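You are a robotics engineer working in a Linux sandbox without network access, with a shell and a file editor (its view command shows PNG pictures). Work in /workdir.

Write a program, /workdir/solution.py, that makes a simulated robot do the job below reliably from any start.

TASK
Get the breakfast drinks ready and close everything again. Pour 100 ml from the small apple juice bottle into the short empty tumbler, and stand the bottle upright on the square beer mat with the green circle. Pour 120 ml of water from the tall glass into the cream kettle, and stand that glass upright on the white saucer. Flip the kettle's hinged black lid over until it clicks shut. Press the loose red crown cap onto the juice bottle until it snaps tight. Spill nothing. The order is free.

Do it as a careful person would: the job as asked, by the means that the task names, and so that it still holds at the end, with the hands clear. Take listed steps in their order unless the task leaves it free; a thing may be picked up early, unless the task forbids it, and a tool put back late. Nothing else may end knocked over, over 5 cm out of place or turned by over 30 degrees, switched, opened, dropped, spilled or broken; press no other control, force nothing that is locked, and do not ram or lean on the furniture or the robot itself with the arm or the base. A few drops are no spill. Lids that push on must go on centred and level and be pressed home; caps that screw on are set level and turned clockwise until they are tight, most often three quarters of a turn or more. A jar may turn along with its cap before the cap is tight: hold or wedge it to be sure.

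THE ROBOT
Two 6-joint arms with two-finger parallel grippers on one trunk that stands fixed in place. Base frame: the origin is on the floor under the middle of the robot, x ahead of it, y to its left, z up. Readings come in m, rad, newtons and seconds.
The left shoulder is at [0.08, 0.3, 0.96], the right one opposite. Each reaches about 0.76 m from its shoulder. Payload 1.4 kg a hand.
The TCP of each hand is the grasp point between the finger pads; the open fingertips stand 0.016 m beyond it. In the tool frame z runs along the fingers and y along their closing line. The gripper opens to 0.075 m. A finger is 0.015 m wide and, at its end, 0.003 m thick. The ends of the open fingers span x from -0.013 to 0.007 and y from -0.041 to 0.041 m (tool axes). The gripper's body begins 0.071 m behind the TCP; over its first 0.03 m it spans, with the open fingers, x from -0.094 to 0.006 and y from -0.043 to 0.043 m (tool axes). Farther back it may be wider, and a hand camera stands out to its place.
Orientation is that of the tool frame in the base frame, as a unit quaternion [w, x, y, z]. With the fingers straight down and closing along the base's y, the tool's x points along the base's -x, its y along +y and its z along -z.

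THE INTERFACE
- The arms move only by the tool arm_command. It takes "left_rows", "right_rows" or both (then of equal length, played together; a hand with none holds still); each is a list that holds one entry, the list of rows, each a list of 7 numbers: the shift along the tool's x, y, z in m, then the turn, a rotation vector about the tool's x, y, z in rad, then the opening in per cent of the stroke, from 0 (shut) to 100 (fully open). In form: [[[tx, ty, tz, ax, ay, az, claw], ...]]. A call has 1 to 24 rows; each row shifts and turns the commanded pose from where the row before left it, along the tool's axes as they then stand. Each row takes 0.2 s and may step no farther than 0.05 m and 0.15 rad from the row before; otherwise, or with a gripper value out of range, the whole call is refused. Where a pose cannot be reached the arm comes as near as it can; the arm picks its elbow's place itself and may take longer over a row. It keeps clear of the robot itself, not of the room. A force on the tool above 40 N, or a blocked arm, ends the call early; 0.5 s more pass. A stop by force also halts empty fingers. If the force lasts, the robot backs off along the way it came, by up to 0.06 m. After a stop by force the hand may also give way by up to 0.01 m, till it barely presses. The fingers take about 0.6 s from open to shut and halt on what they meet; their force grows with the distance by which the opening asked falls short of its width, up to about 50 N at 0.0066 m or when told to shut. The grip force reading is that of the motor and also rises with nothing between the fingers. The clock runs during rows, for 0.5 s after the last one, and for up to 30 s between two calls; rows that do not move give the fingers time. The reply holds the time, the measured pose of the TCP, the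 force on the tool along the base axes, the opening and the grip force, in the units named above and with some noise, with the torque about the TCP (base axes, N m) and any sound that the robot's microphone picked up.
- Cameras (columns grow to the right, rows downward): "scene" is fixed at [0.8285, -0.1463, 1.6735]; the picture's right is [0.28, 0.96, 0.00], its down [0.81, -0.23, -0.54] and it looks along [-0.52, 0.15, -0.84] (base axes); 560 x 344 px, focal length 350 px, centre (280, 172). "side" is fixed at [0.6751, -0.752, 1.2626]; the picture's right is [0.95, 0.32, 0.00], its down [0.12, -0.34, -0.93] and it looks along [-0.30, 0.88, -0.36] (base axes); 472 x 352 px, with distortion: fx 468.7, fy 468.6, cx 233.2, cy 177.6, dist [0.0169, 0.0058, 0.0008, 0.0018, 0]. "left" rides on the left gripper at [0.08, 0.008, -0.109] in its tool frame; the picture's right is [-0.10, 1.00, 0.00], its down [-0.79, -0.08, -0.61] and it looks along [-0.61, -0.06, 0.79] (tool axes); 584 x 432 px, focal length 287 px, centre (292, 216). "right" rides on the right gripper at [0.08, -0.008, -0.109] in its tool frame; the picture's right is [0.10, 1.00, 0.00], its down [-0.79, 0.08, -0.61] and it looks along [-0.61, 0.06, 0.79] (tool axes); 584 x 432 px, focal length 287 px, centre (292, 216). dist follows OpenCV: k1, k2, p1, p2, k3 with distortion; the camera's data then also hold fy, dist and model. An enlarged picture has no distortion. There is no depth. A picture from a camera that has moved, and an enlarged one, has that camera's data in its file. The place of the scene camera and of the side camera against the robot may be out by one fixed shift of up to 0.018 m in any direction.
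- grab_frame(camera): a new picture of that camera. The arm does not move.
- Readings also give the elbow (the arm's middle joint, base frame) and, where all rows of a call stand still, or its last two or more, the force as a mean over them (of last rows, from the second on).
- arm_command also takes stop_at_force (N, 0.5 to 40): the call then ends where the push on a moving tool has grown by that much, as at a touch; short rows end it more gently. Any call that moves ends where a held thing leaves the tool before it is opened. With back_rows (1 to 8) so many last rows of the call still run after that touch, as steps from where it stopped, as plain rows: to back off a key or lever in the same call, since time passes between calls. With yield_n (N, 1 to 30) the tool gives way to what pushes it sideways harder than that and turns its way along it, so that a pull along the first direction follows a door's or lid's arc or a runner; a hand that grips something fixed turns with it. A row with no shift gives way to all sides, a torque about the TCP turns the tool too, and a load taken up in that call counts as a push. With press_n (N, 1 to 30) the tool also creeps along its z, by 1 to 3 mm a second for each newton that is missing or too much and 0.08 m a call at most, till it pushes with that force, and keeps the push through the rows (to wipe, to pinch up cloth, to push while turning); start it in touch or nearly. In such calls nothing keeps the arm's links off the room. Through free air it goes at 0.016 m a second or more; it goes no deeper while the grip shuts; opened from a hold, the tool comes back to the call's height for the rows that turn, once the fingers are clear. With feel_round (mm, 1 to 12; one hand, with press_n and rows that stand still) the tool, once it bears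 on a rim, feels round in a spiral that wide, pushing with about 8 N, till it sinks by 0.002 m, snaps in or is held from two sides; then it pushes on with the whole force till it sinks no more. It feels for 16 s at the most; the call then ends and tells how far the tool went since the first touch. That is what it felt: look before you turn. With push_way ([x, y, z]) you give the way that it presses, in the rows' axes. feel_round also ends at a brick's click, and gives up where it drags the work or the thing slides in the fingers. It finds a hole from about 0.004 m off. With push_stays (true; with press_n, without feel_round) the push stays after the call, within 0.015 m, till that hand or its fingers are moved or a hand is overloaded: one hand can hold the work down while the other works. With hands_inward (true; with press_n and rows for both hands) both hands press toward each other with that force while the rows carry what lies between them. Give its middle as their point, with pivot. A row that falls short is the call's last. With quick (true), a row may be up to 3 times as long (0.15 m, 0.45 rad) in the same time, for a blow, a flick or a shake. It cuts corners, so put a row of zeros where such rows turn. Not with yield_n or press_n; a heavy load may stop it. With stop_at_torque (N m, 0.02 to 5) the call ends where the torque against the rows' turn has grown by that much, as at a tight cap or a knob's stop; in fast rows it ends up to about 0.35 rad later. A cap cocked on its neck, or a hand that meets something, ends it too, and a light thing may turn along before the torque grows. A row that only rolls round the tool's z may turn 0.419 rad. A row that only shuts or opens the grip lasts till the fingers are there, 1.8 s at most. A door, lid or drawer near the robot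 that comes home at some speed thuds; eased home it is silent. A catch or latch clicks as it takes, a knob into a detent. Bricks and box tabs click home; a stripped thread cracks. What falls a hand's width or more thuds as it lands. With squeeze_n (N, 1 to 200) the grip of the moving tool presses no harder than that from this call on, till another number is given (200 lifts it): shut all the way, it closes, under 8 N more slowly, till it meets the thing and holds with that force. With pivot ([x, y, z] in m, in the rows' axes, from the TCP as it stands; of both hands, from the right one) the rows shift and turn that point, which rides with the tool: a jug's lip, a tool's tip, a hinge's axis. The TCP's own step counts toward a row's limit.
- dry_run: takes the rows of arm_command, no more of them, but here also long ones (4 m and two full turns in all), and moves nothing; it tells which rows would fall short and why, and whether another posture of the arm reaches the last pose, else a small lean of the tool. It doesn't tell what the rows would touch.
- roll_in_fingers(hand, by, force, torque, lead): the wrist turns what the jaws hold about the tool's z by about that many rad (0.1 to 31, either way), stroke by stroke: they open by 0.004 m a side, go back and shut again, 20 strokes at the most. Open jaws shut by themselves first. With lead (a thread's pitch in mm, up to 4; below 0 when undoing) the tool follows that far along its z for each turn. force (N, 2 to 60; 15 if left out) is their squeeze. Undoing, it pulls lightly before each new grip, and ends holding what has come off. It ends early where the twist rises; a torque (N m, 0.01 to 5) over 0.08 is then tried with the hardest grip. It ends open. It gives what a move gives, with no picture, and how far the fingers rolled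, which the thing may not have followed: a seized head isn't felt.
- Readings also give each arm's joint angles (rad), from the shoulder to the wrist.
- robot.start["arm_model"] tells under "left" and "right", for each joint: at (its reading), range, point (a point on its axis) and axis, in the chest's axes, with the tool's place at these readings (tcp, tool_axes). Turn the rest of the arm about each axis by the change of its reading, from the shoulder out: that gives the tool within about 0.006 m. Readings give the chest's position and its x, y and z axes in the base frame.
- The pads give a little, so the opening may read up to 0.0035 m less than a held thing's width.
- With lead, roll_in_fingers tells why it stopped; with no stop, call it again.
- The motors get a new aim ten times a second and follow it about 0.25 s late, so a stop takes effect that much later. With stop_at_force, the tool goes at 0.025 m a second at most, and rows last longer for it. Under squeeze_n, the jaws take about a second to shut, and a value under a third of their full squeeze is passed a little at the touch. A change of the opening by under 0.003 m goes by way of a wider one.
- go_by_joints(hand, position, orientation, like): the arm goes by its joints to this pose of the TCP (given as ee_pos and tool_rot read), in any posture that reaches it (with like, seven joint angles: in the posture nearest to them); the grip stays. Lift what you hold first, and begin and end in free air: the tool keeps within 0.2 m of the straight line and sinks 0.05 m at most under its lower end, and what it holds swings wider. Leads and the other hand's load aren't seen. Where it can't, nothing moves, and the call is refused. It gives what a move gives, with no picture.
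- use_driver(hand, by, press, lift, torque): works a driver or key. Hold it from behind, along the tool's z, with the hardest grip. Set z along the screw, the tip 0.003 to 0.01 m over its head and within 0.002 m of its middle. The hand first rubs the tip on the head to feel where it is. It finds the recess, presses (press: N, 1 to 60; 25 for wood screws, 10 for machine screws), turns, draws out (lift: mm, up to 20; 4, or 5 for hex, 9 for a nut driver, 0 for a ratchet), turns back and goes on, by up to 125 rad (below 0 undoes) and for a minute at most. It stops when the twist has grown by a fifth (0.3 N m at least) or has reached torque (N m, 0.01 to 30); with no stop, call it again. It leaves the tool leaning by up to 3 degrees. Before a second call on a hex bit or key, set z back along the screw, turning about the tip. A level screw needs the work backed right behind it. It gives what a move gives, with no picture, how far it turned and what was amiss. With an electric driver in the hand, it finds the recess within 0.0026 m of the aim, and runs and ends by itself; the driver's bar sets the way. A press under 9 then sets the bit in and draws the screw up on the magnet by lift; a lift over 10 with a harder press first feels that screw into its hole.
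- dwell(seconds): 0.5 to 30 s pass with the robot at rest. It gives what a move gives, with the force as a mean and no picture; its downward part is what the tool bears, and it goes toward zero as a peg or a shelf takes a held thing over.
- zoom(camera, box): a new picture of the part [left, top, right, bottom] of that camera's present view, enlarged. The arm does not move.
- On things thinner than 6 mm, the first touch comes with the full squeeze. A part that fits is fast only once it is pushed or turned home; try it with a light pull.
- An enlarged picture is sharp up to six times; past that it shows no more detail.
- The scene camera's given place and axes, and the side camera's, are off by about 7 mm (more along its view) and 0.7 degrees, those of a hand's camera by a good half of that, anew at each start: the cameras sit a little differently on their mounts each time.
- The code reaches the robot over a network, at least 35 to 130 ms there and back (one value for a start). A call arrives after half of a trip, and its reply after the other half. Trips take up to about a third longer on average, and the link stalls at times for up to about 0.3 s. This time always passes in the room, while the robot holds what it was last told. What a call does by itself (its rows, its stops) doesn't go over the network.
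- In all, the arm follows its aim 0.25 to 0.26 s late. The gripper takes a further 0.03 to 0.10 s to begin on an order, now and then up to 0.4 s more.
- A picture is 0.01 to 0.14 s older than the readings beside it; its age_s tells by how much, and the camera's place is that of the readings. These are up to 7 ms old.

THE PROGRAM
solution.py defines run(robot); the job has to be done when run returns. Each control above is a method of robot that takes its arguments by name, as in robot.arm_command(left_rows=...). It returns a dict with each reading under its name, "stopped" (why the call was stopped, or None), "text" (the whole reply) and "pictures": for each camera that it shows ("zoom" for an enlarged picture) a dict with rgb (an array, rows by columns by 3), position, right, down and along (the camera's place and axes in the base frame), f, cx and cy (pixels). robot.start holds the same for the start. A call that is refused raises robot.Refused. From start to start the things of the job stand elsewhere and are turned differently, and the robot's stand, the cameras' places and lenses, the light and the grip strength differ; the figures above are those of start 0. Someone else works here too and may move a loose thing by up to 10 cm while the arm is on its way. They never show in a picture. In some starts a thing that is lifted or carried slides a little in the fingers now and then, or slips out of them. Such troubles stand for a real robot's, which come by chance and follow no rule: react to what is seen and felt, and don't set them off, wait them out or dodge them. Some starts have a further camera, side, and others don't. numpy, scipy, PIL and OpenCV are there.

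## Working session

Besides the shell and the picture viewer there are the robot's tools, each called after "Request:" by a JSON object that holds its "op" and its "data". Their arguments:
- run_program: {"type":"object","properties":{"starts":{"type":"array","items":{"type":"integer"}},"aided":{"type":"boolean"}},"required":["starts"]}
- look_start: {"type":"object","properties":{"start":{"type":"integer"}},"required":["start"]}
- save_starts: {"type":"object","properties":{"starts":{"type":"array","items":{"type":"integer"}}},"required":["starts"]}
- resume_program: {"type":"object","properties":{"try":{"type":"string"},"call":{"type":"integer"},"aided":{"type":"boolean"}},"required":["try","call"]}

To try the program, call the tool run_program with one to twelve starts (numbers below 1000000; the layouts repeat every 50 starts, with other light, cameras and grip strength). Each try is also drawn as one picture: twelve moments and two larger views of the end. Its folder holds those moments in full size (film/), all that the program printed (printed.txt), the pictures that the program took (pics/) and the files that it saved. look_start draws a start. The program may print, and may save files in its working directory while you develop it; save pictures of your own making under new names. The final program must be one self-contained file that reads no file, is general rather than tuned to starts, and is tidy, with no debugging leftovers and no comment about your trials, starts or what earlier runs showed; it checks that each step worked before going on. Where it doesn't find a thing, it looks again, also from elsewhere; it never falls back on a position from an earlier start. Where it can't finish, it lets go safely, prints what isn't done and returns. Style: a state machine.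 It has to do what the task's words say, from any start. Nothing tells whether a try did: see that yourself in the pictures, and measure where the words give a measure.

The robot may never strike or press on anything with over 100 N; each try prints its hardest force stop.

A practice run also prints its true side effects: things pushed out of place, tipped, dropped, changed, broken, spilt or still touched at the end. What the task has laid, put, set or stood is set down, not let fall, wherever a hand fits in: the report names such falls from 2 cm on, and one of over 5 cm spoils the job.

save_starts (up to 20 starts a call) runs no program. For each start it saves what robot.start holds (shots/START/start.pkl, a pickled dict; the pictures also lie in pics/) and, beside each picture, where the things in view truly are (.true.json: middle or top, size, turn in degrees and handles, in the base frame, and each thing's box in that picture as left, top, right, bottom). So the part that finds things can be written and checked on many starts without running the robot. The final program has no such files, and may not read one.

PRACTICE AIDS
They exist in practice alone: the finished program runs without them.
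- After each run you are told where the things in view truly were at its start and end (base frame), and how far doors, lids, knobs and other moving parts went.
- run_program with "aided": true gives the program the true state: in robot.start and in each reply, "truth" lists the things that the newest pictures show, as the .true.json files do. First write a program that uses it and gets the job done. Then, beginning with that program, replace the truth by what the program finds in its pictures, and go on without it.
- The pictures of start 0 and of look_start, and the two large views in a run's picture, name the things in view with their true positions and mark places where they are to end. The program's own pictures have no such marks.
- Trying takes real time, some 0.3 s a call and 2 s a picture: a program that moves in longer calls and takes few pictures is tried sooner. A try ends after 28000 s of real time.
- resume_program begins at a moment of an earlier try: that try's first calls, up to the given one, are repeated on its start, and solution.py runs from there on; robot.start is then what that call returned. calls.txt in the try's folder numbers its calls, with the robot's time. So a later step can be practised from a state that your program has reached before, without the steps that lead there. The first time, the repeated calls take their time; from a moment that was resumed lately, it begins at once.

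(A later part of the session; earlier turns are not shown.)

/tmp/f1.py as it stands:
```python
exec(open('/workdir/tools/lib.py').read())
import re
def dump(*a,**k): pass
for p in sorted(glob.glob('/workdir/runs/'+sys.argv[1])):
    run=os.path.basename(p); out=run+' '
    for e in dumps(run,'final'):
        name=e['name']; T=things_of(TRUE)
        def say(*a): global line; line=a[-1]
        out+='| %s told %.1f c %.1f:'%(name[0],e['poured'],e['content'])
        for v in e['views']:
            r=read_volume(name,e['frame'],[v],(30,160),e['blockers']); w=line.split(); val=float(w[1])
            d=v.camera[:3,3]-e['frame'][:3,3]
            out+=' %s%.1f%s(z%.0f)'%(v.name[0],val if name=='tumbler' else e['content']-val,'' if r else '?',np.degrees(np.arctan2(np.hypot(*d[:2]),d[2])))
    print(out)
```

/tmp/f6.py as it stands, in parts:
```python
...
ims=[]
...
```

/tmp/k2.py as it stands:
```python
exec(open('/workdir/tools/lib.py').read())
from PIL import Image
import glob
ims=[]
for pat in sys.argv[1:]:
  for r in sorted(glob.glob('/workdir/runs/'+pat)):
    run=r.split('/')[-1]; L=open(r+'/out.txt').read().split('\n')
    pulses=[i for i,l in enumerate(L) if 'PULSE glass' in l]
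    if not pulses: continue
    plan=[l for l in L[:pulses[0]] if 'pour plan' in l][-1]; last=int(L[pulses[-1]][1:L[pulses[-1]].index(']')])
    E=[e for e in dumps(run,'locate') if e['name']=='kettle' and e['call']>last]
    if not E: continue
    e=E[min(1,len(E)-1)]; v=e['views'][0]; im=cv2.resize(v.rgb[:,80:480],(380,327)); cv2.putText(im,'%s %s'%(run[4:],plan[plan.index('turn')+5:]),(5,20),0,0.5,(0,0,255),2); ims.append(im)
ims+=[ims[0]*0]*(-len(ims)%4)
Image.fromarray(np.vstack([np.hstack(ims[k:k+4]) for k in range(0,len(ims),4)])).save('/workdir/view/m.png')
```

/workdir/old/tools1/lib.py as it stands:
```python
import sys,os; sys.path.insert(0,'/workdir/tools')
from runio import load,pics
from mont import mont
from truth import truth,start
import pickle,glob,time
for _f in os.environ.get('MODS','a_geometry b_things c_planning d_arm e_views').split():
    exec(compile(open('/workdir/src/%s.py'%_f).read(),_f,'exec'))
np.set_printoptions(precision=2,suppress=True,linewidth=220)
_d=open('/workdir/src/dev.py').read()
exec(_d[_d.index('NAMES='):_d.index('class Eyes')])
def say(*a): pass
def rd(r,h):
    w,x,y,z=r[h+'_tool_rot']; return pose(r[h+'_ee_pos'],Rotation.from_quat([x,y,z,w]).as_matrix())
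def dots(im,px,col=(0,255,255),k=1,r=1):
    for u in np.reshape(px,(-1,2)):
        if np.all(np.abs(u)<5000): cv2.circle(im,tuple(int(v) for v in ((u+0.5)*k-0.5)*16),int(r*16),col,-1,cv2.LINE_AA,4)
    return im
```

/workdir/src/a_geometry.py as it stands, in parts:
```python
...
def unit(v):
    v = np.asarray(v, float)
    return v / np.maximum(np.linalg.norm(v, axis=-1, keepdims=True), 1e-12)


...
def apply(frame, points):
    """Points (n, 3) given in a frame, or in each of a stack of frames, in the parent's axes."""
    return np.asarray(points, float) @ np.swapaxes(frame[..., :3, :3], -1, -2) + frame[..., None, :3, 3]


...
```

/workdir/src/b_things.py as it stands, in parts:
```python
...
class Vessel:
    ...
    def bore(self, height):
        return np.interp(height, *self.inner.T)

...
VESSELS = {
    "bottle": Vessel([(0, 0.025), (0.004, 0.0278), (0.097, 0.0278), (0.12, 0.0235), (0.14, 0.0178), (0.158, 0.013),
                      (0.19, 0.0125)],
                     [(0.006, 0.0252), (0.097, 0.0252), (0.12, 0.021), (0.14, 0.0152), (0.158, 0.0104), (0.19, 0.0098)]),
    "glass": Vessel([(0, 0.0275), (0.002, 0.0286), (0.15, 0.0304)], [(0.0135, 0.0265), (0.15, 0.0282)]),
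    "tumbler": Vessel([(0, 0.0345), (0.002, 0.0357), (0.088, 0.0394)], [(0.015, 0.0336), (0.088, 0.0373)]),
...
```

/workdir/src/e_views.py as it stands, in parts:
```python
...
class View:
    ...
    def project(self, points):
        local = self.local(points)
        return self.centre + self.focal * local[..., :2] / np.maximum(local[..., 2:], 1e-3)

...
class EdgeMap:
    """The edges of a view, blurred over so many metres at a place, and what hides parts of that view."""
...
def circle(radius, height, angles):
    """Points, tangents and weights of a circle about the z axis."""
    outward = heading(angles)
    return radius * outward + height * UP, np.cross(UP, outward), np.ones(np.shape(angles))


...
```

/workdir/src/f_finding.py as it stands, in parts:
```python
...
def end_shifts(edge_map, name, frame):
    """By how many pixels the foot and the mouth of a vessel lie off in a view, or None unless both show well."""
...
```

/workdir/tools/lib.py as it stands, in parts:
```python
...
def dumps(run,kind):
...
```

Request:
{"op": "run_program", "data": {"starts": [3,18,34,27,31,5,29,24,25,28,30,33], "aided": true}}

```text
start 3: the program ran to its end; ended at 443 s after 327 calls; force stops 0; side effects: none; picture: runs/045_start3/film.png
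truly, at the start (base frame, m): apple juice bottle middle [0.581, 0.209, 0.841], turned -124.0 degrees; whisky tumbler middle [0.593, 0.385, 0.79], turned -1.0 degrees; beer mat middle [0.383, 0.319, 0.747], turned 109.0 degrees; highball glass middle [0.427, 0.112, 0.821], turned -32.0 degrees; kettle middle [0.544, -0.112, 0.844], turned -176.0 degrees; left saucer middle [0.316, -0.094, 0.753], turned 108.0 degrees; kettle lid middle [0.522, -0.114, 1.002], turned to 81.8 degrees (shut 0.0, open 82.0); crown cap middle [0.35, 0.16, 0.75], turned 90.0 degrees; kettle switch middle [0.514, -0.017, 0.768], turned to 0.0 degrees (shut 0.0, open 14.0); table menu middle [0.82, 0.24, 0.816], turned -90.0 degrees
truly, at the end (base frame, m): apple juice bottle middle [0.385, 0.322, 0.843], turned -79.0 degrees; whisky tumbler middle [0.593, 0.385, 0.79], turned -1.0 degrees; beer mat middle [0.383, 0.319, 0.747], turned 109.0 degrees; highball glass middle [0.312, -0.096, 0.827], turned 5.0 degrees; kettle middle [0.544, -0.112, 0.844], turned -176.0 degrees; left saucer middle [0.316, -0.094, 0.753], turned 108.0 degrees; kettle lid middle [0.572, -0.111, 0.945], turned to -0.0 degrees (shut 0.0, open 82.0); crown cap middle [0.385, 0.322, 0.938], turned -113.0 degrees
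truly, parts that move: kettle lid turns from 0 (shut) to 82 (open) degrees: 81.8 at the start, -0 to 81.8 on the way, -0 at the end; kettle switch turns from 0 (shut) to 14 (open) degrees: 0 at the start, 0 to 0 on the way, 0 at the end
Trouble with the glass: the glass slipped in the fingers
All done.
Poured 102 ml of 100 ml into the tumbler.
Poured 122 ml of 120 ml into the kettle.

start 18: the program ran to its end; ended at 413 s after 297 calls; force stops 0; side effects: none; picture: runs/045_start18/film.png
truly, at the start (base frame, m): apple juice bottle middle [0.711, 0.077, 0.841], turned -147.0 degrees; whisky tumbler middle [0.739, 0.274, 0.79], turned -124.0 degrees; beer mat middle [0.453, 0.306, 0.747], turned 37.0 degrees; highball glass middle [0.474, 0.08, 0.821], turned 174.0 degrees; kettle middle [0.629, -0.091, 0.844], turned -158.0 degrees; left saucer middle [0.369, -0.196, 0.753], turned -69.0 degrees; kettle lid middle [0.609, -0.099, 1.002], turned to 81.8 degrees (shut 0.0, open 82.0); crown cap middle [0.4, 0.11, 0.75], turned 90.0 degrees; kettle switch middle [0.571, -0.01, 0.768], turned to 0.0 degrees (shut 0.0, open 14.0)
truly, at the end (base frame, m): apple juice bottle middle [0.45, 0.306, 0.843], turned -117.0 degrees; whisky tumbler middle [0.739, 0.274, 0.79], turned -124.0 degrees; beer mat middle [0.453, 0.306, 0.747], turned 37.0 degrees; highball glass middle [0.368, -0.2, 0.827], turned 109.0 degrees; kettle middle [0.629, -0.091, 0.844], turned -158.0 degrees; left saucer middle [0.369, -0.196, 0.753], turned -69.0 degrees; kettle lid middle [0.655, -0.081, 0.945], turned to -0.0 degrees (shut 0.0, open 82.0); crown cap middle [0.45, 0.306, 0.938], turned 120.0 degrees
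truly, parts that move: kettle lid turns from 0 (shut) to 82 (open) degrees: 81.8 at the start, -0 to 81.8 on the way, -0 at the end; kettle switch turns from 0 (shut) to 14 (open) degrees: 0 at the start, 0 to 0 on the way, 0 at the end
All done.
Poured 105 ml of 100 ml into the tumbler.
Poured 122 ml of 120 ml into the kettle.

start 34: the program ran to its end; ended at 460 s after 333 calls; force stops 0; side effects: none; picture: runs/045_start34/film.png
truly, at the start (base frame, m): apple juice bottle middle [0.599, 0.041, 0.841], turned -55.0 degrees; whisky tumbler middle [0.533, 0.316, 0.79], turned -102.0 degrees; beer mat middle [0.392, 0.234, 0.747], turned 153.0 degrees; highball glass middle [0.362, 0.033, 0.821], turned 136.0 degrees; kettle middle [0.595, -0.095, 0.844], turned -178.0 degrees; left saucer middle [0.319, -0.184, 0.753], turned -4.0 degrees; kettle lid middle [0.573, -0.096, 1.002], turned to 81.8 degrees (shut 0.0, open 82.0); crown cap middle [0.35, 0.11, 0.75], turned 90.0 degrees; kettle switch middle [0.568, 0.001, 0.768], turned to 0.0 degrees (shut 0.0, open 14.0); table menu middle [0.82, 0.19, 0.816], turned -90.0 degrees
truly, at the end (base frame, m): apple juice bottle middle [0.392, 0.231, 0.843], turned -69.0 degrees; whisky tumbler middle [0.533, 0.316, 0.79], turned -102.0 degrees; beer mat middle [0.392, 0.234, 0.747], turned 153.0 degrees; highball glass middle [0.314, -0.177, 0.828], turned 157.0 degrees; kettle middle [0.595, -0.095, 0.844], turned -178.0 degrees; left saucer middle [0.319, -0.184, 0.753], turned -4.0 degrees; kettle lid middle [0.623, -0.095, 0.945], turned to -0.0 degrees (shut 0.0, open 82.0); crown cap middle [0.392, 0.231, 0.938], turned -70.0 degrees
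truly, parts that move: kettle lid turns from 0 (shut) to 82 (open) degrees: 81.8 at the start, -0 to 81.8 on the way, -0 at the end; kettle switch turns from 0 (shut) to 14 (open) degrees: 0 at the start, 0 to 0 on the way, 0 at the end
All done.
Poured 99 ml of 100 ml into the tumbler.
Poured 121 ml of 120 ml into the kettle.

start 27: the program ran to its end; ended at 375 s after 281 calls; force stops 0; side effects: none; picture: runs/045_start27/film.png
truly, at the start (base frame, m): apple juice bottle middle [0.431, 0.084, 0.841], turned -1.0 degrees; whisky tumbler middle [0.614, 0.213, 0.79], turned 117.0 degrees; beer mat middle [0.326, 0.209, 0.747], turned 7.0 degrees; highball glass middle [0.347, 0.027, 0.821], turned 11.0 degrees; kettle middle [0.576, -0.104, 0.844], turned 131.0 degrees; left saucer middle [0.323, -0.148, 0.753], turned -24.0 degrees; kettle lid middle [0.562, -0.088, 1.002], turned to 81.8 degrees (shut 0.0, open 82.0); crown cap middle [0.3, 0.11, 0.75], turned 90.0 degrees; kettle switch middle [0.634, -0.023, 0.768], turned to 0.0 degrees (shut 0.0, open 14.0); table menu middle [0.77, 0.19, 0.816], turned -90.0 degrees
truly, at the end (base frame, m): apple juice bottle middle [0.324, 0.208, 0.843], turned -32.0 degrees; whisky tumbler middle [0.614, 0.213, 0.79], turned 117.0 degrees; beer mat middle [0.326, 0.209, 0.747], turned 7.0 degrees; highball glass middle [0.318, -0.143, 0.828], turned 52.0 degrees; kettle middle [0.576, -0.104, 0.844], turned 131.0 degrees; left saucer middle [0.323, -0.148, 0.753], turned -24.0 degrees; kettle lid middle [0.594, -0.126, 0.945], turned to -0.0 degrees (shut 0.0, open 82.0); crown cap middle [0.324, 0.208, 0.938], turned -169.0 degrees
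truly, parts that move: kettle lid turns from 0 (shut) to 82 (open) degrees: 81.8 at the start, -0 to 81.8 on the way, -0 at the end; kettle switch turns from 0 (shut) to 14 (open) degrees: 0 at the start, 0 to 0 on the way, 0 at the end
All done.
Poured 97 ml of 100 ml into the tumbler.
Poured 119 ml of 120 ml into the kettle.

start 31: the program ran to its end; ended at 413 s after 291 calls; force stops 0; side effects: none; picture: runs/045_start31/film.png
truly, at the start (base frame, m): apple juice bottle middle [0.681, 0.274, 0.841], turned -139.0 degrees; whisky tumbler middle [0.603, 0.381, 0.79], turned -20.0 degrees; beer mat middle [0.42, 0.377, 0.747], turned -69.0 degrees; highball glass middle [0.602, 0.08, 0.821], turned 147.0 degrees; kettle middle [0.485, -0.142, 0.844], turned -177.0 degrees; left saucer middle [0.383, 0.036, 0.753], turned -94.0 degrees; kettle lid middle [0.463, -0.144, 1.002], turned to 81.8 degrees (shut 0.0, open 82.0); crown cap middle [0.4, 0.16, 0.75], turned 90.0 degrees; kettle switch middle [0.455, -0.047, 0.768], turned to 0.0 degrees (shut 0.0, open 14.0)
truly, at the end (base frame, m): apple juice bottle middle [0.428, 0.38, 0.843], turned -148.0 degrees; whisky tumbler middle [0.603, 0.381, 0.79], turned -20.0 degrees; beer mat middle [0.423, 0.378, 0.747], turned -70.0 degrees; highball glass middle [0.38, 0.039, 0.827], turned -166.0 degrees; kettle middle [0.485, -0.142, 0.844], turned -177.0 degrees; left saucer middle [0.383, 0.036, 0.753], turned -94.0 degrees; kettle lid middle [0.513, -0.141, 0.945], turned to -0.0 degrees (shut 0.0, open 82.0); crown cap middle [0.428, 0.38, 0.938], turned 155.0 degrees
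truly, parts that move: kettle lid turns from 0 (shut) to 82 (open) degrees: 81.8 at the start, -0 to 81.8 on the way, -0 at the end; kettle switch turns from 0 (shut) to 14 (open) degrees: 0 at the start, 0 to 0 on the way, 0 at the end
All done.
Poured 97 ml of 100 ml into the tumbler.
Poured 121 ml of 120 ml into the kettle.

start 5: the program ran to its end; ended at 419 s after 311 calls; force stops 0; side effects: none; picture: runs/045_start5/film.png
truly, at the start (base frame, m): apple juice bottle middle [0.667, 0.086, 0.841], turned 19.0 degrees; whisky tumbler middle [0.694, 0.211, 0.79], turned -106.0 degrees; beer mat middle [0.486, 0.241, 0.747], turned -104.0 degrees; highball glass middle [0.537, 0.128, 0.821], turned 74.0 degrees; kettle middle [0.621, -0.121, 0.844], turned 128.0 degrees; left saucer middle [0.322, -0.082, 0.753], turned 18.0 degrees; kettle lid middle [0.607, -0.104, 1.002], turned to 81.8 degrees (shut 0.0, open 82.0); crown cap middle [0.35, 0.11, 0.75], turned 90.0 degrees; kettle switch middle [0.683, -0.043, 0.768], turned to 0.0 degrees (shut 0.0, open 14.0); table menu middle [0.82, 0.19, 0.816], turned -90.0 degrees
truly, at the end (base frame, m): apple juice bottle middle [0.485, 0.239, 0.843], turned 24.0 degrees; whisky tumbler middle [0.694, 0.211, 0.79], turned -106.0 degrees; beer mat middle [0.486, 0.241, 0.747], turned -104.0 degrees; highball glass middle [0.323, -0.074, 0.828], turned 104.0 degrees; kettle middle [0.621, -0.121, 0.844], turned 128.0 degrees; left saucer middle [0.322, -0.082, 0.753], turned 17.0 degrees; kettle lid middle [0.637, -0.144, 0.945], turned to -0.0 degrees (shut 0.0, open 82.0); crown cap middle [0.485, 0.239, 0.938], turned 117.0 degrees
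truly, parts that move: kettle lid turns from 0 (shut) to 82 (open) degrees: 81.8 at the start, -0 to 81.8 on the way, -0 at the end; kettle switch turns from 0 (shut) to 14 (open) degrees: 0 at the start, 0 to 0 on the way, 0 at the end
Trouble with the glass: the glass slipped in the fingers
All done.
Poured 104 ml of 100 ml into the tumbler.
Poured 126 ml of 120 ml into the kettle.

start 29: the program ran to its end; ended at 393 s after 298 calls; force stops 0; side effects: none; picture: runs/045_start29/film.png
truly, at the start (base frame, m): apple juice bottle middle [0.602, 0.188, 0.841], turned -169.0 degrees; whisky tumbler middle [0.553, 0.284, 0.79], turned 91.0 degrees; beer mat middle [0.402, 0.234, 0.747], turned 163.0 degrees; highball glass middle [0.62, -0.028, 0.821], turned -14.0 degrees; kettle middle [0.561, -0.178, 0.844], turned 176.0 degrees; left saucer middle [0.31, -0.232, 0.753], turned 84.0 degrees; kettle lid middle [0.539, -0.176, 1.002], turned to 81.8 degrees (shut 0.0, open 82.0); crown cap middle [0.35, 0.06, 0.75], turned 90.0 degrees; kettle switch middle [0.544, -0.079, 0.768], turned to 0.0 degrees (shut 0.0, open 14.0)
truly, at the end (base frame, m): apple juice bottle middle [0.4, 0.235, 0.843], turned -176.0 degrees; whisky tumbler middle [0.553, 0.284, 0.79], turned 91.0 degrees; beer mat middle [0.402, 0.234, 0.747], turned 163.0 degrees; highball glass middle [0.309, -0.228, 0.827], turned 61.0 degrees; kettle middle [0.561, -0.178, 0.844], turned 176.0 degrees; left saucer middle [0.31, -0.232, 0.753], turned 84.0 degrees; kettle lid middle [0.589, -0.18, 0.945], turned to -0.0 degrees (shut 0.0, open 82.0); crown cap middle [0.4, 0.235, 0.938], turned 119.0 degrees
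truly, parts that move: kettle lid turns from 0 (shut) to 82 (open) degrees: 81.8 at the start, -0 to 81.8 on the way, -0 at the end; kettle switch turns from 0 (shut) to 14 (open) degrees: 0 at the start, 0 to 0 on the way, 0 at the end
All done.
Poured 100 ml of 100 ml into the tumbler.
Poured 122 ml of 120 ml into the kettle.

start 24: the program ran to its end; ended at 371 s after 294 calls; force stops 0; side effects: none; picture: runs/045_start24/film.png
truly, at the start (base frame, m): apple juice bottle middle [0.513, 0.165, 0.841], turned -83.0 degrees; whisky tumbler middle [0.469, 0.264, 0.79], turned -121.0 degrees; beer mat middle [0.321, 0.31, 0.747], turned 6.0 degrees; highball glass middle [0.389, 0.13, 0.821], turned -178.0 degrees; kettle middle [0.499, -0.134, 0.844], turned 41.0 degrees; left saucer middle [0.287, -0.221, 0.753], turned -87.0 degrees; kettle lid middle [0.515, -0.119, 1.002], turned to 81.8 degrees (shut 0.0, open 82.0); kettle switch middle [0.58, -0.191, 0.768], turned to 0.0 degrees (shut 0.0, open 14.0); crown cap middle [0.3, 0.11, 0.75], turned 90.0 degrees; table menu middle [0.77, 0.19, 0.816], turned -90.0 degrees
truly, at the end (base frame, m): apple juice bottle middle [0.321, 0.314, 0.843], turned -83.0 degrees; whisky tumbler middle [0.469, 0.264, 0.79], turned -121.0 degrees; beer mat middle [0.321, 0.31, 0.747], turned 6.0 degrees; highball glass middle [0.281, -0.226, 0.828], turned 177.0 degrees; kettle middle [0.499, -0.134, 0.844], turned 41.0 degrees; left saucer middle [0.287, -0.221, 0.753], turned -87.0 degrees; kettle lid middle [0.477, -0.152, 0.945], turned to -0.0 degrees (shut 0.0, open 82.0); crown cap middle [0.321, 0.314, 0.938], turned 135.0 degrees
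truly, parts that move: kettle lid turns from 0 (shut) to 82 (open) degrees: 81.8 at the start, -0 to 81.8 on the way, -0 at the end; kettle switch turns from 0 (shut) to 14 (open) degrees: 0 at the start, 0 to 0 on the way, 0 at the end
All done.
Poured 99 ml of 100 ml into the tumbler.
Poured 119 ml of 120 ml into the kettle.

start 25: the program ran to its end; ended at 375 s after 288 calls; force stops 0; side effects: none; picture: runs/045_start25/film.png
truly, at the start (base frame, m): apple juice bottle middle [0.647, 0.036, 0.841], turned -175.0 degrees; whisky tumbler middle [0.528, 0.186, 0.79], turned 117.0 degrees; beer mat middle [0.318, 0.29, 0.747], turned 42.0 degrees; highball glass middle [0.534, 0.064, 0.821], turned 170.0 degrees; kettle middle [0.595, -0.126, 0.844], turned -8.0 degrees; left saucer middle [0.335, -0.1, 0.753], turned 63.0 degrees; kettle lid middle [0.617, -0.129, 1.002], turned to 81.8 degrees (shut 0.0, open 82.0); crown cap middle [0.35, 0.11, 0.75], turned 90.0 degrees; kettle switch middle [0.605, -0.225, 0.768], turned to 0.0 degrees (shut 0.0, open 14.0); table menu middle [0.82, 0.19, 0.816], turned -90.0 degrees
truly, at the end (base frame, m): apple juice bottle middle [0.317, 0.29, 0.843], turned -99.0 degrees; whisky tumbler middle [0.528, 0.186, 0.79], turned 117.0 degrees; beer mat middle [0.318, 0.29, 0.747], turned 42.0 degrees; highball glass middle [0.333, -0.104, 0.827], turned 119.0 degrees; kettle middle [0.595, -0.126, 0.844], turned -8.0 degrees; left saucer middle [0.335, -0.1, 0.753], turned 63.0 degrees; kettle lid middle [0.567, -0.122, 0.945], turned to -0.0 degrees (shut 0.0, open 82.0); crown cap middle [0.317, 0.29, 0.938], turned 121.0 degrees
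truly, parts that move: kettle lid turns from 0 (shut) to 82 (open) degrees: 81.8 at the start, -0 to 81.8 on the way, -0 at the end; kettle switch turns from 0 (shut) to 14 (open) degrees: 0 at the start, 0 to 0 on the way, 0 at the end
All done.
Poured 101 ml of 100 ml into the tumbler.
Poured 121 ml of 120 ml into the kettle.

start 28: the program ran to its end; ended at 364 s after 287 calls; force stops 0; side effects: none; picture: runs/045_start28/film.png
truly, at the start (base frame, m): apple juice bottle middle [0.521, 0.141, 0.841], turned 29.0 degrees; whisky tumbler middle [0.631, 0.268, 0.79], turned -142.0 degrees; beer mat middle [0.399, 0.306, 0.747], turned -50.0 degrees; highball glass middle [0.583, 0.047, 0.821], turned 57.0 degrees; kettle middle [0.614, -0.167, 0.844], turned -27.0 degrees; left saucer middle [0.369, -0.099, 0.753], turned -179.0 degrees; kettle lid middle [0.634, -0.176, 1.002], turned to 81.8 degrees (shut 0.0, open 82.0); kettle switch middle [0.592, -0.264, 0.768], turned to 0.0 degrees (shut 0.0, open 14.0); crown cap middle [0.4, 0.11, 0.75], turned 90.0 degrees
truly, at the end (base frame, m): apple juice bottle middle [0.399, 0.31, 0.843], turned 79.0 degrees; whisky tumbler middle [0.631, 0.268, 0.79], turned -141.0 degrees; beer mat middle [0.399, 0.306, 0.747], turned -50.0 degrees; highball glass middle [0.369, -0.103, 0.827], turned 27.0 degrees; kettle middle [0.614, -0.167, 0.844], turned -27.0 degrees; left saucer middle [0.369, -0.099, 0.753], turned -179.0 degrees; kettle lid middle [0.589, -0.154, 0.945], turned to -0.0 degrees (shut 0.0, open 82.0); crown cap middle [0.399, 0.31, 0.938], turned 121.0 degrees
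truly, parts that move: kettle lid turns from 0 (shut) to 82 (open) degrees: 81.8 at the start, -0 to 81.8 on the way, -0 at the end; kettle switch turns from 0 (shut) to 14 (open) degrees: 0 at the start, 0 to 0 on the way, 0 at the end
All done.
Poured 98 ml of 100 ml into the tumbler.
Poured 122 ml of 120 ml into the kettle.

start 30: the program ran to its end; ended at 381 s after 277 calls; force stops 0; side effects: none; picture: runs/045_start30/film.png
truly, at the start (base frame, m): apple juice bottle middle [0.514, 0.056, 0.841], turned 26.0 degrees; whisky tumbler middle [0.634, 0.298, 0.79], turned -74.0 degrees; beer mat middle [0.356, 0.243, 0.747], turned -142.0 degrees; highball glass middle [0.413, 0.008, 0.821], turned -113.0 degrees; kettle middle [0.601, -0.138, 0.844], turned -16.0 degrees; left saucer middle [0.379, -0.137, 0.753], turned -104.0 degrees; kettle lid middle [0.622, -0.143, 1.002], turned to 81.8 degrees (shut 0.0, open 82.0); kettle switch middle [0.598, -0.237, 0.768], turned to 0.0 degrees (shut 0.0, open 14.0); crown cap middle [0.35, 0.11, 0.75], turned 90.0 degrees; table menu middle [0.82, 0.19, 0.816], turned -90.0 degrees
truly, at the end (base frame, m): apple juice bottle middle [0.357, 0.238, 0.843], turned 17.0 degrees; whisky tumbler middle [0.634, 0.298, 0.79], turned -74.0 degrees; beer mat middle [0.356, 0.243, 0.747], turned -142.0 degrees; highball glass middle [0.376, -0.137, 0.827], turned -86.0 degrees; kettle middle [0.601, -0.138, 0.844], turned -16.0 degrees; left saucer middle [0.379, -0.137, 0.753], turned -104.0 degrees; kettle lid middle [0.574, -0.129, 0.945], turned to -0.0 degrees (shut 0.0, open 82.0); crown cap middle [0.357, 0.238, 0.938], turned 52.0 degrees
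truly, parts that move: kettle lid turns from 0 (shut) to 82 (open) degrees: 81.8 at the start, -0 to 81.8 on the way, -0 at the end; kettle switch turns from 0 (shut) to 14 (open) degrees: 0 at the start, 0 to 0 on the way, 0 at the end
All done.
Poured 102 ml of 100 ml into the tumbler.
Poured 123 ml of 120 ml into the kettle.

start 33: the program ran to its end; ended at 398 s after 298 calls; force stops 0; side effects: none; picture: runs/045_start33/film.png
truly, at the start (base frame, m): apple juice bottle middle [0.556, 0.184, 0.841], turned -76.0 degrees; whisky tumbler middle [0.712, 0.254, 0.79], turned -2.0 degrees; beer mat middle [0.401, 0.284, 0.747], turned 27.0 degrees; highball glass middle [0.467, 0.015, 0.821], turned 27.0 degrees; kettle middle [0.702, -0.139, 0.844], turned -57.0 degrees; left saucer middle [0.362, -0.16, 0.753], turned -103.0 degrees; kettle lid middle [0.715, -0.157, 1.002], turned to 81.8 degrees (shut 0.0, open 82.0); crown cap middle [0.4, 0.11, 0.75], turned 90.0 degrees; kettle switch middle [0.635, -0.212, 0.768], turned to 0.0 degrees (shut 0.0, open 14.0)
truly, at the end (base frame, m): apple juice bottle middle [0.405, 0.285, 0.843], turned -37.0 degrees; whisky tumbler middle [0.712, 0.254, 0.79], turned -3.0 degrees; beer mat middle [0.401, 0.284, 0.747], turned 27.0 degrees; highball glass middle [0.366, -0.152, 0.828], turned 51.0 degrees; kettle middle [0.702, -0.139, 0.844], turned -57.0 degrees; left saucer middle [0.362, -0.16, 0.753], turned -103.0 degrees; kettle lid middle [0.687, -0.116, 0.945], turned to -0.0 degrees (shut 0.0, open 82.0); crown cap middle [0.405, 0.285, 0.938], turned -80.0 degrees
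truly, parts that move: kettle lid turns from 0 (shut) to 82 (open) degrees: 81.8 at the start, -0 to 81.8 on the way, -0 at the end; kettle switch turns from 0 (shut) to 14 (open) degrees: 0 at the start, 0 to 0 on the way, 0 at the end
All done.
Poured 99 ml of 100 ml into the tumbler.
Poured 119 ml of 120 ml into the kettle.
```

```bash
cd /workdir; OMP_NUM_THREADS=1 python3 /tmp/f1.py '045_*' 2>&1 | cut -c1-200; for r in runs/045_*; do echo -n "$r: "; grep -h "POURED" $r/out.txt | awk '{printf "%s %s/%s  ", substr($3,1,1), $4, $6}'; echo " presses $(grep -c 'STATE press_cap' $r/out.txt) lookouts $(grep -c lookout $r/out.txt) found $(grep -c ' found ' $r/out.txt) moved $(grep -c MOVED $r/out.txt)"; done; OMP_NUM_THREADS=1 python3 /tmp/k2.py '045_*'
```

```text
045_start18 | t told 104.5 c 220.2: s30.5?(z30) l106.5(z38) r102.6(z41)| g told 121.7 c 194.5: s121.1(z57) l122.3(z34) r121.1(z35)
045_start24 | t told 98.8 c 220.2: s99.7(z43) l97.8(z37) r96.8(z38)| g told 118.9 c 195.7: s117.2(z38) r116.6(z34) l118.3(z33)
045_start25 | t told 100.7 c 216.7: s100.7(z28) l98.8(z38) r99.7(z38)| g told 120.7 c 196.9: s117.8(z30) l118.4(z35) r118.4(z34)
045_start27 | t told 96.8 c 218.1: s96.8(z40) l97.8(z37) r96.8(z39)| g told 118.9 c 195.1: s118.9(z39) r118.9(z35) l118.9(z34)
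045_start28 | t told 97.8 c 220.5: s30.5?(z35) l99.7(z38) r97.8(z39)| g told 121.8 c 196.3: s122.4(z53) l122.9(z34) r119.5(z34)
045_start29 | t told 99.7 c 220.5: s99.7(z48) l100.7(z38) r94.9(z39)| g told 122.3 c 195.7: s122.3(z43) r119.5(z34) l121.8(z34)
045_start3 | t told 101.6 c 217.7: s101.6(z42) l102.6(z37) l98.8(z38)| g told 121.8 c 196.9: s107.0(z29) l104.1(z34) r107.0(z34)
045_start30 | t told 101.6 c 221.2: s101.6(z44) l100.7(z37) l97.8(z38)| g told 123.0 c 196.9: s122.4(z36) l123.0(z34) r120.7(z34)
045_start31 | t told 96.8 c 218.5: s30.5?(z19) l97.8(z37) l94.0(z38)| g told 120.7 c 196.9: s119.0(z35) l120.1(z34) r119.5(z34)
045_start33 | t told 98.8 c 220.5: s98.8(z39) l97.8(z39) r97.8(z41)| g told 119.4 c 194.5: s121.1(z45) l118.3(z35) r121.1(z34)
045_start34 | t told 98.8 c 217.4: s98.8(z49) l97.8(z37) r94.9(z38)| g told 120.6 c 195.1: s120.0(z43) r121.2(z35) l118.9(z34)
045_start5 | t told 103.6 c 217.7: s103.6(z32) l101.6(z37) r102.6(z39)| g told 125.8 c 195.7: s126.3(z54) l124.0(z34) r126.3(z35)
runs/045_start18: g 85.6/90.0)  g 121.7/120.0)  b 67.5/72.0)  b 104.5/100.0)   presses 1 lookouts 6 found 0 moved 29
runs/045_start24: g 83.9/90.0)  g 118.9/120.0)  b 68.4/72.0)  b 98.8/100.0)   presses 2 lookouts 4 found 0 moved 20
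runs/045_start25: g 85.7/90.0)  g 120.7/120.0)  b 84.4/72.0)  b 100.7/100.0)   presses 2 lookouts 6 found 0 moved 0
runs/045_start27: g 91.4/90.2)  g 118.9/120.0)  b 69.3/72.0)  b 96.8/100.0)   presses 1 lookouts 6 found 0 moved 0
runs/045_start28: b 67.5/72.0)  b 97.8/100.0)  g 105.2/90.0)  g 121.8/120.0)   presses 1 lookouts 6 found 0 moved 0
runs/045_start29: b 75.0/72.0)  b 99.7/100.0)  g 89.7/90.0)  g 122.3/120.0)   presses 1 lookouts 7 found 3 moved 0
runs/045_start3: b 76.9/72.0)  b 101.6/100.0)  g 99.5/90.0)  g 121.8/120.0)   presses 1 lookouts 9 found 3 moved 1
runs/045_start30: g 94.9/90.0)  g 123.0/120.1)  b 75.9/72.0)  b 101.6/100.0)   presses 1 lookouts 7 found 0 moved 0
runs/045_start31: b 73.1/72.3)  b 96.8/100.1)  g 92.6/90.0)  g 120.7/120.0)   presses 1 lookouts 7 found 0 moved 1
runs/045_start33: b 64.7/72.0)  b 98.8/100.0)  g 94.3/90.0)  g 119.4/120.0)   presses 3 lookouts 4 found 0 moved 0
runs/045_start34: b 76.9/72.0)  b 98.8/100.0)  g 89.7/90.0)  g 120.6/120.0)   presses 4 lookouts 5 found 0 moved 0
runs/045_start5: g 89.1/90.0)  g 125.8/120.0)  b 70.3/72.0)  b 103.6/100.0)   presses 1 lookouts 5 found 1 moved 0
```

View /workdir/view/m.png

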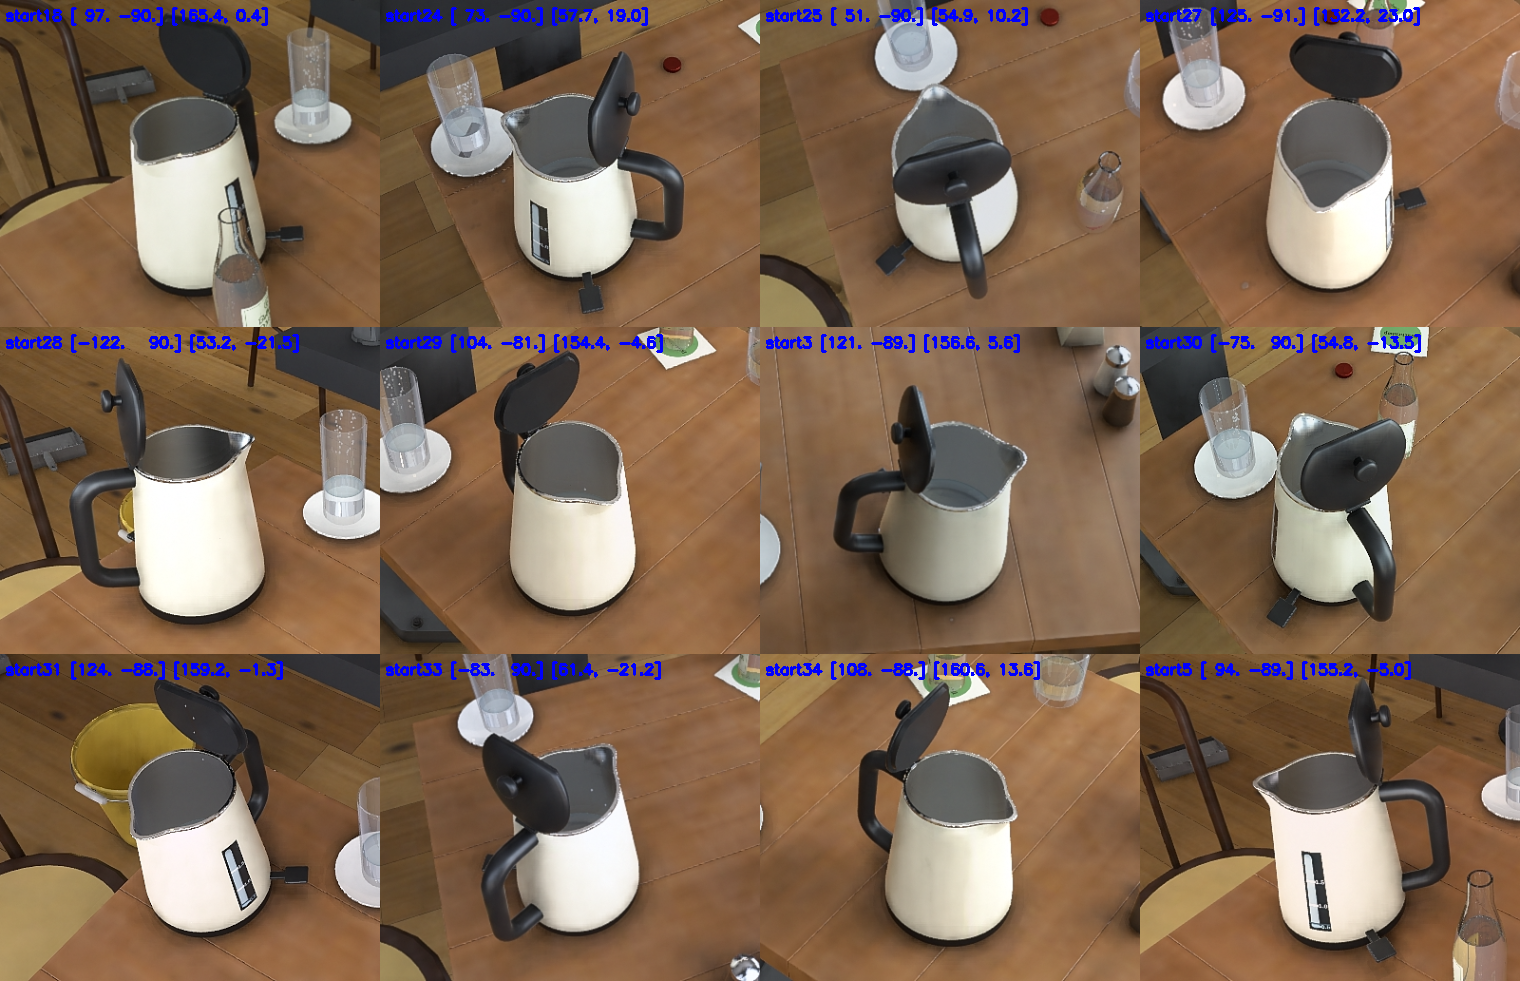

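```bash
cd /workdir; grep -n "STATE\|TROUBLE\|level\|POURED\|PULSE\|grip \|MOVED\|found" runs/045_start3/out.txt | sed -n '/take_vessel glass/,$p' | cut -d: -f2- | cut -c1-190 | head -60; grep -h MOVED runs/045_start18/out.txt | head -5; grep -h MOVED runs/045_start24/out.txt | head -4;  grep -h MOVED runs/045_start31/out.txt
```

```text
[154] STATE take_vessel glass t 207.1
[164] STATE lift_vessel glass t 225.7
[167]    !!! MOVED highball glass [0.428, 0.113, 0.844] [0.434, 0.115, 0.821] go_by_joints
[168] TROUBLE Trouble('the glass slipped in the fingers') 
[168] STATE recover glass t 229.5
[170] STATE clear_hands glass t 232.1
[172] STATE choose glass t 239.9
[172] STATE check_drink glass t 239.9
[181]       found glass q 0.73 seen 3.79
[182] STATE take_vessel glass t 249.3
[198] STATE lift_vessel glass t 271.1
[204]       grip glass  swing 0 slide 0 q 0.63 seen 0.54 err [-2.7, -1.3, -2.1, 'tilt 0.5/1']
[204] STATE carry_to_receiver glass t 275.1
[209] STATE pour_pulse glass t 282.9
[216]    PULSE glass start 54.0 peak 78.88 rows 23 error 0.00 expect 90.0 from 196.9
[219]       grip glass  swing -2 slide 0 q 0.28 seen 0.44 err [-0.6, -2.3, -6.0, 'tilt 2.3/1']
[221]       level glass  ['scene'] 0.0370 52.4 ml q 0.00 seen 0.00 rival 0.00
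[221] STATE carry_to_stand glass t 299.8
[226]       grip glass  swing 6 slide 0 q 0.48 seen 0.43 err [-1.9, -6.2, -3.6, 'tilt 6.1/0']
[228]       level glass  ['scene'] 0.0370 52.4 ml q 0.00 seen 0.00 rival 0.00
[230]       level glass  ['scene', 'left'] 0.0568 97.4 ml q 0.55 seen 1.00 rival 0.80
[231]    POURED glass 99.5 (expected 90.0) error now 0.87
[231] STATE carry_to_receiver glass t 315.4
[235] STATE pour_pulse glass t 321.2
[245]    PULSE glass start 65.7 peak 81.32 rows 11 error 0.87 expect 20.5 from 97.4
[248]       grip glass  swing -2 slide 0 q 0.29 seen 0.43 err [-1.1, -2.0, -6.2, 'tilt 2.0/1']
[250]       level glass  ['scene'] 0.0235 22.2 ml q 0.00 seen 0.00 rival 0.00
[250] STATE carry_to_stand glass t 338.0
[255]       grip glass  swing 6 slide 0 q 0.45 seen 0.43 err [-1.1, -6.7, -3.7, 'tilt 6.0/1']
[257]       level glass  ['scene'] 0.0235 22.2 ml q 0.00 seen 0.00 rival 0.00
[259]       level glass  ['scene', 'left'] 0.0470 75.1 ml q 0.56 seen 1.00 rival 0.81
[260]    POURED glass 121.8 (expected 120.0) error now 0.98
[266]       found saucer q 0.78 seen 2.69
[267] STATE carry_to_stand glass t 365.0
[272]       grip glass  swing 6 slide 0 q 0.45 seen 0.47 err [-0.6, -8.1, -3.9, 'tilt 5.7/0']
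[278]       found saucer q 0.82 seen 2.58
[287] STATE clear_hands glass t 384.5
[289] STATE choose glass t 391.1
[289] STATE check_drink glass t 391.1
[293] STATE clear_hands glass t 391.1
[293] STATE choose glass t 391.1
[293] STATE shut_lid lid t 391.1
[304] STATE clear_hands lid t 402.9
[305] STATE choose lid t 406.5
[305] STATE check_drink bottle t 406.5
[309] STATE clear_hands bottle t 406.5
[309] STATE choose bottle t 406.5
[309] STATE check_drink glass t 406.5
[313] STATE clear_hands glass t 406.5
[313] STATE choose glass t 406.5
[313] STATE finish glass t 406.5
[53]    !!! MOVED highball glass [0.474, 0.08, 0.821] [0.475, 0.081, 0.839] go_by_joints
[54]    !!! MOVED highball glass [0.475, 0.081, 0.839] [0.475, 0.081, 0.858] go_by_joints
[55]    !!! MOVED highball glass [0.475, 0.081, 0.858] [0.473, 0.081, 0.877] go_by_joints
[60]    !!! MOVED highball glass [0.473, 0.081, 0.877] [0.668, -0.208, 1.198] arm_command
[62]    !!! MOVED highball glass [0.668, -0.209, 1.198] [0.659, -0.16, 1.115] arm_command
[61]    !!! MOVED highball glass [0.385, 0.128, 0.883] [0.407, -0.284, 1.082] arm_command
[63]    !!! MOVED highball glass [0.407, -0.284, 1.082] [0.416, -0.23, 0.985] arm_command
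[64]    !!! MOVED highball glass [0.416, -0.23, 0.985] [0.421, -0.238, 1.023] go_by_joints
[67]    !!! MOVED highball glass [0.424, -0.236, 1.023] [0.423, -0.232, 1.011] go_by_joints
[125]    !!! MOVED apple juice bottle [0.423, 0.379, 0.845] [0.428, 0.38, 0.843] arm_command
```

```bash
cd /workdir; cat /tmp/f6.py; cat > /tmp/v1.py <<'E'
exec(open('/workdir/tools/lib.py').read())
from PIL import Image
run=sys.argv[1]; calls=list(map(int,sys.argv[2:])); ims=[]
for e in dumps(run,'level'):
    if e['call'] in calls:
        for v in e['views'][::-1][:1]:
            im=v.rgb.copy(); V=VESSELS[e['name']]; fr=e['frame']
            em=EdgeMap(v,fr[:3,3],0.0003,e['blockers']); ends=end_shifts(em,e['name'],fr); print(e['call'],v.name,ends,'zenith',np.degrees(np.arccos(unit(v.camera[:3,3]-fr[:3,3])[2])).round())
            ims.append(im.copy())
            if ends is None: ends=[np.zeros(2)]*2
            lv=float([l for l in open('/workdir/runs/%s/out.txt'%run) if l.startswith('[%d] '%e['call']) and ' level ' in l][0].split('] ')[2].split()[0])
            for h,r,c in ((0.002,V.outer[1,1],(0,255,0)),(V.inner[0,0],V.inner[0,1],(0,255,0)),(V.height,V.mouth,(0,255,0)),(lv,V.bore(lv),(255,0,0))):
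                p=v.project(apply(fr,circle(r,h,np.arange(40)*np.pi/20)[0]))+ends[0]+(ends[1]-ends[0])*h/V.height
                for q in p: cv2.circle(im,tuple(q.round().astype(int)),1,c,-1)
            ims.append(im)
Image.fromarray(np.hstack([cv2.resize(i[:,i.shape[1]//2-150:i.shape[1]//2+150],None,fx=1.5,fy=1.5) for i in ims])).save('/workdir/view/m.png')
E
OMP_NUM_THREADS=1 python3 /tmp/v1.py 045_start3 230 259
```

```text
exec(open('/workdir/tools/lib.py').read())
from PIL import Image
def dump(*a,**k): pass
ims=[]
for spec in sys.argv[2:]:
    run,kind,calls=spec.split(':')
    for e in dumps(run,kind):
        if e['name']!=sys.argv[1] or (calls and str(e['call']) not in calls.split(',')): continue
        name=e['name']; V=VESSELS[name]; fr=e['frame']
        def say(*a): global line; line=a[-1]
        for v in e['views']:
            read_volume(name,fr,[v],e.get('span',(30,160)),e['blockers']); w=line.split(); lv=float(w[0])
            ends=end_shifts(EdgeMap(v,fr[:3,3],0.0003,e['blockers']),name,fr)
            c=v.project(apply(fr,[V.height/2*UP])[0]); half=int(v.scale(fr[:3,3])*(0.02+V.height*0.55)); k=500/(2*half)
            M=np.array([[k,0,250-k*c[0]],[0,k,250-k*c[1]]]); im=cv2.warpAffine(v.rgb,M,(500,500),flags=cv2.INTER_CUBIC)
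            def draw(r,h,col,ang):
                dots(im,(v.project(apply(fr,circle(r,h,ang)[0]))+ends[0]+(ends[1]-ends[0])*h/V.height)@M[:,:2].T+M[:,2],col,1,1.2)
            if ends is not None:
                near=bearing(seen_from(fr,v.camera[:3,3]))+np.linspace(-1.4,1.4,9); al=np.arange(24)*np.pi/12
                draw(V.bore(lv),lv,(255,0,0),al); draw(V.mouth,V.height,(0,255,255),al); draw(*V.outer[1,::-1],(0,255,255),near); draw(*V.inner[0,::-1],(0,255,0),near)
            cv2.putText(im,'%s %d %s %s q%s r%s'%(run[9:],e['call'],v.name,w[1],w[4],w[-1]),(5,20),0,0.6,(0,0,255),2); ims.append(im)
ims+=[np.zeros_like(ims[0])]*(-len(ims)%3)
Image.fromarray(np.vstack([np.hstack(ims[i:i+3]) for i in range(0,len(ims),3)])).save('/workdir/view/m.png')
230 left [array([ -3.73, -15.27]), array([-5.14, -9.98])] zenith 35.0
259 left [array([ -5.08, -15.04]), array([ -9.31, -11.51])] zenith 34.0
```

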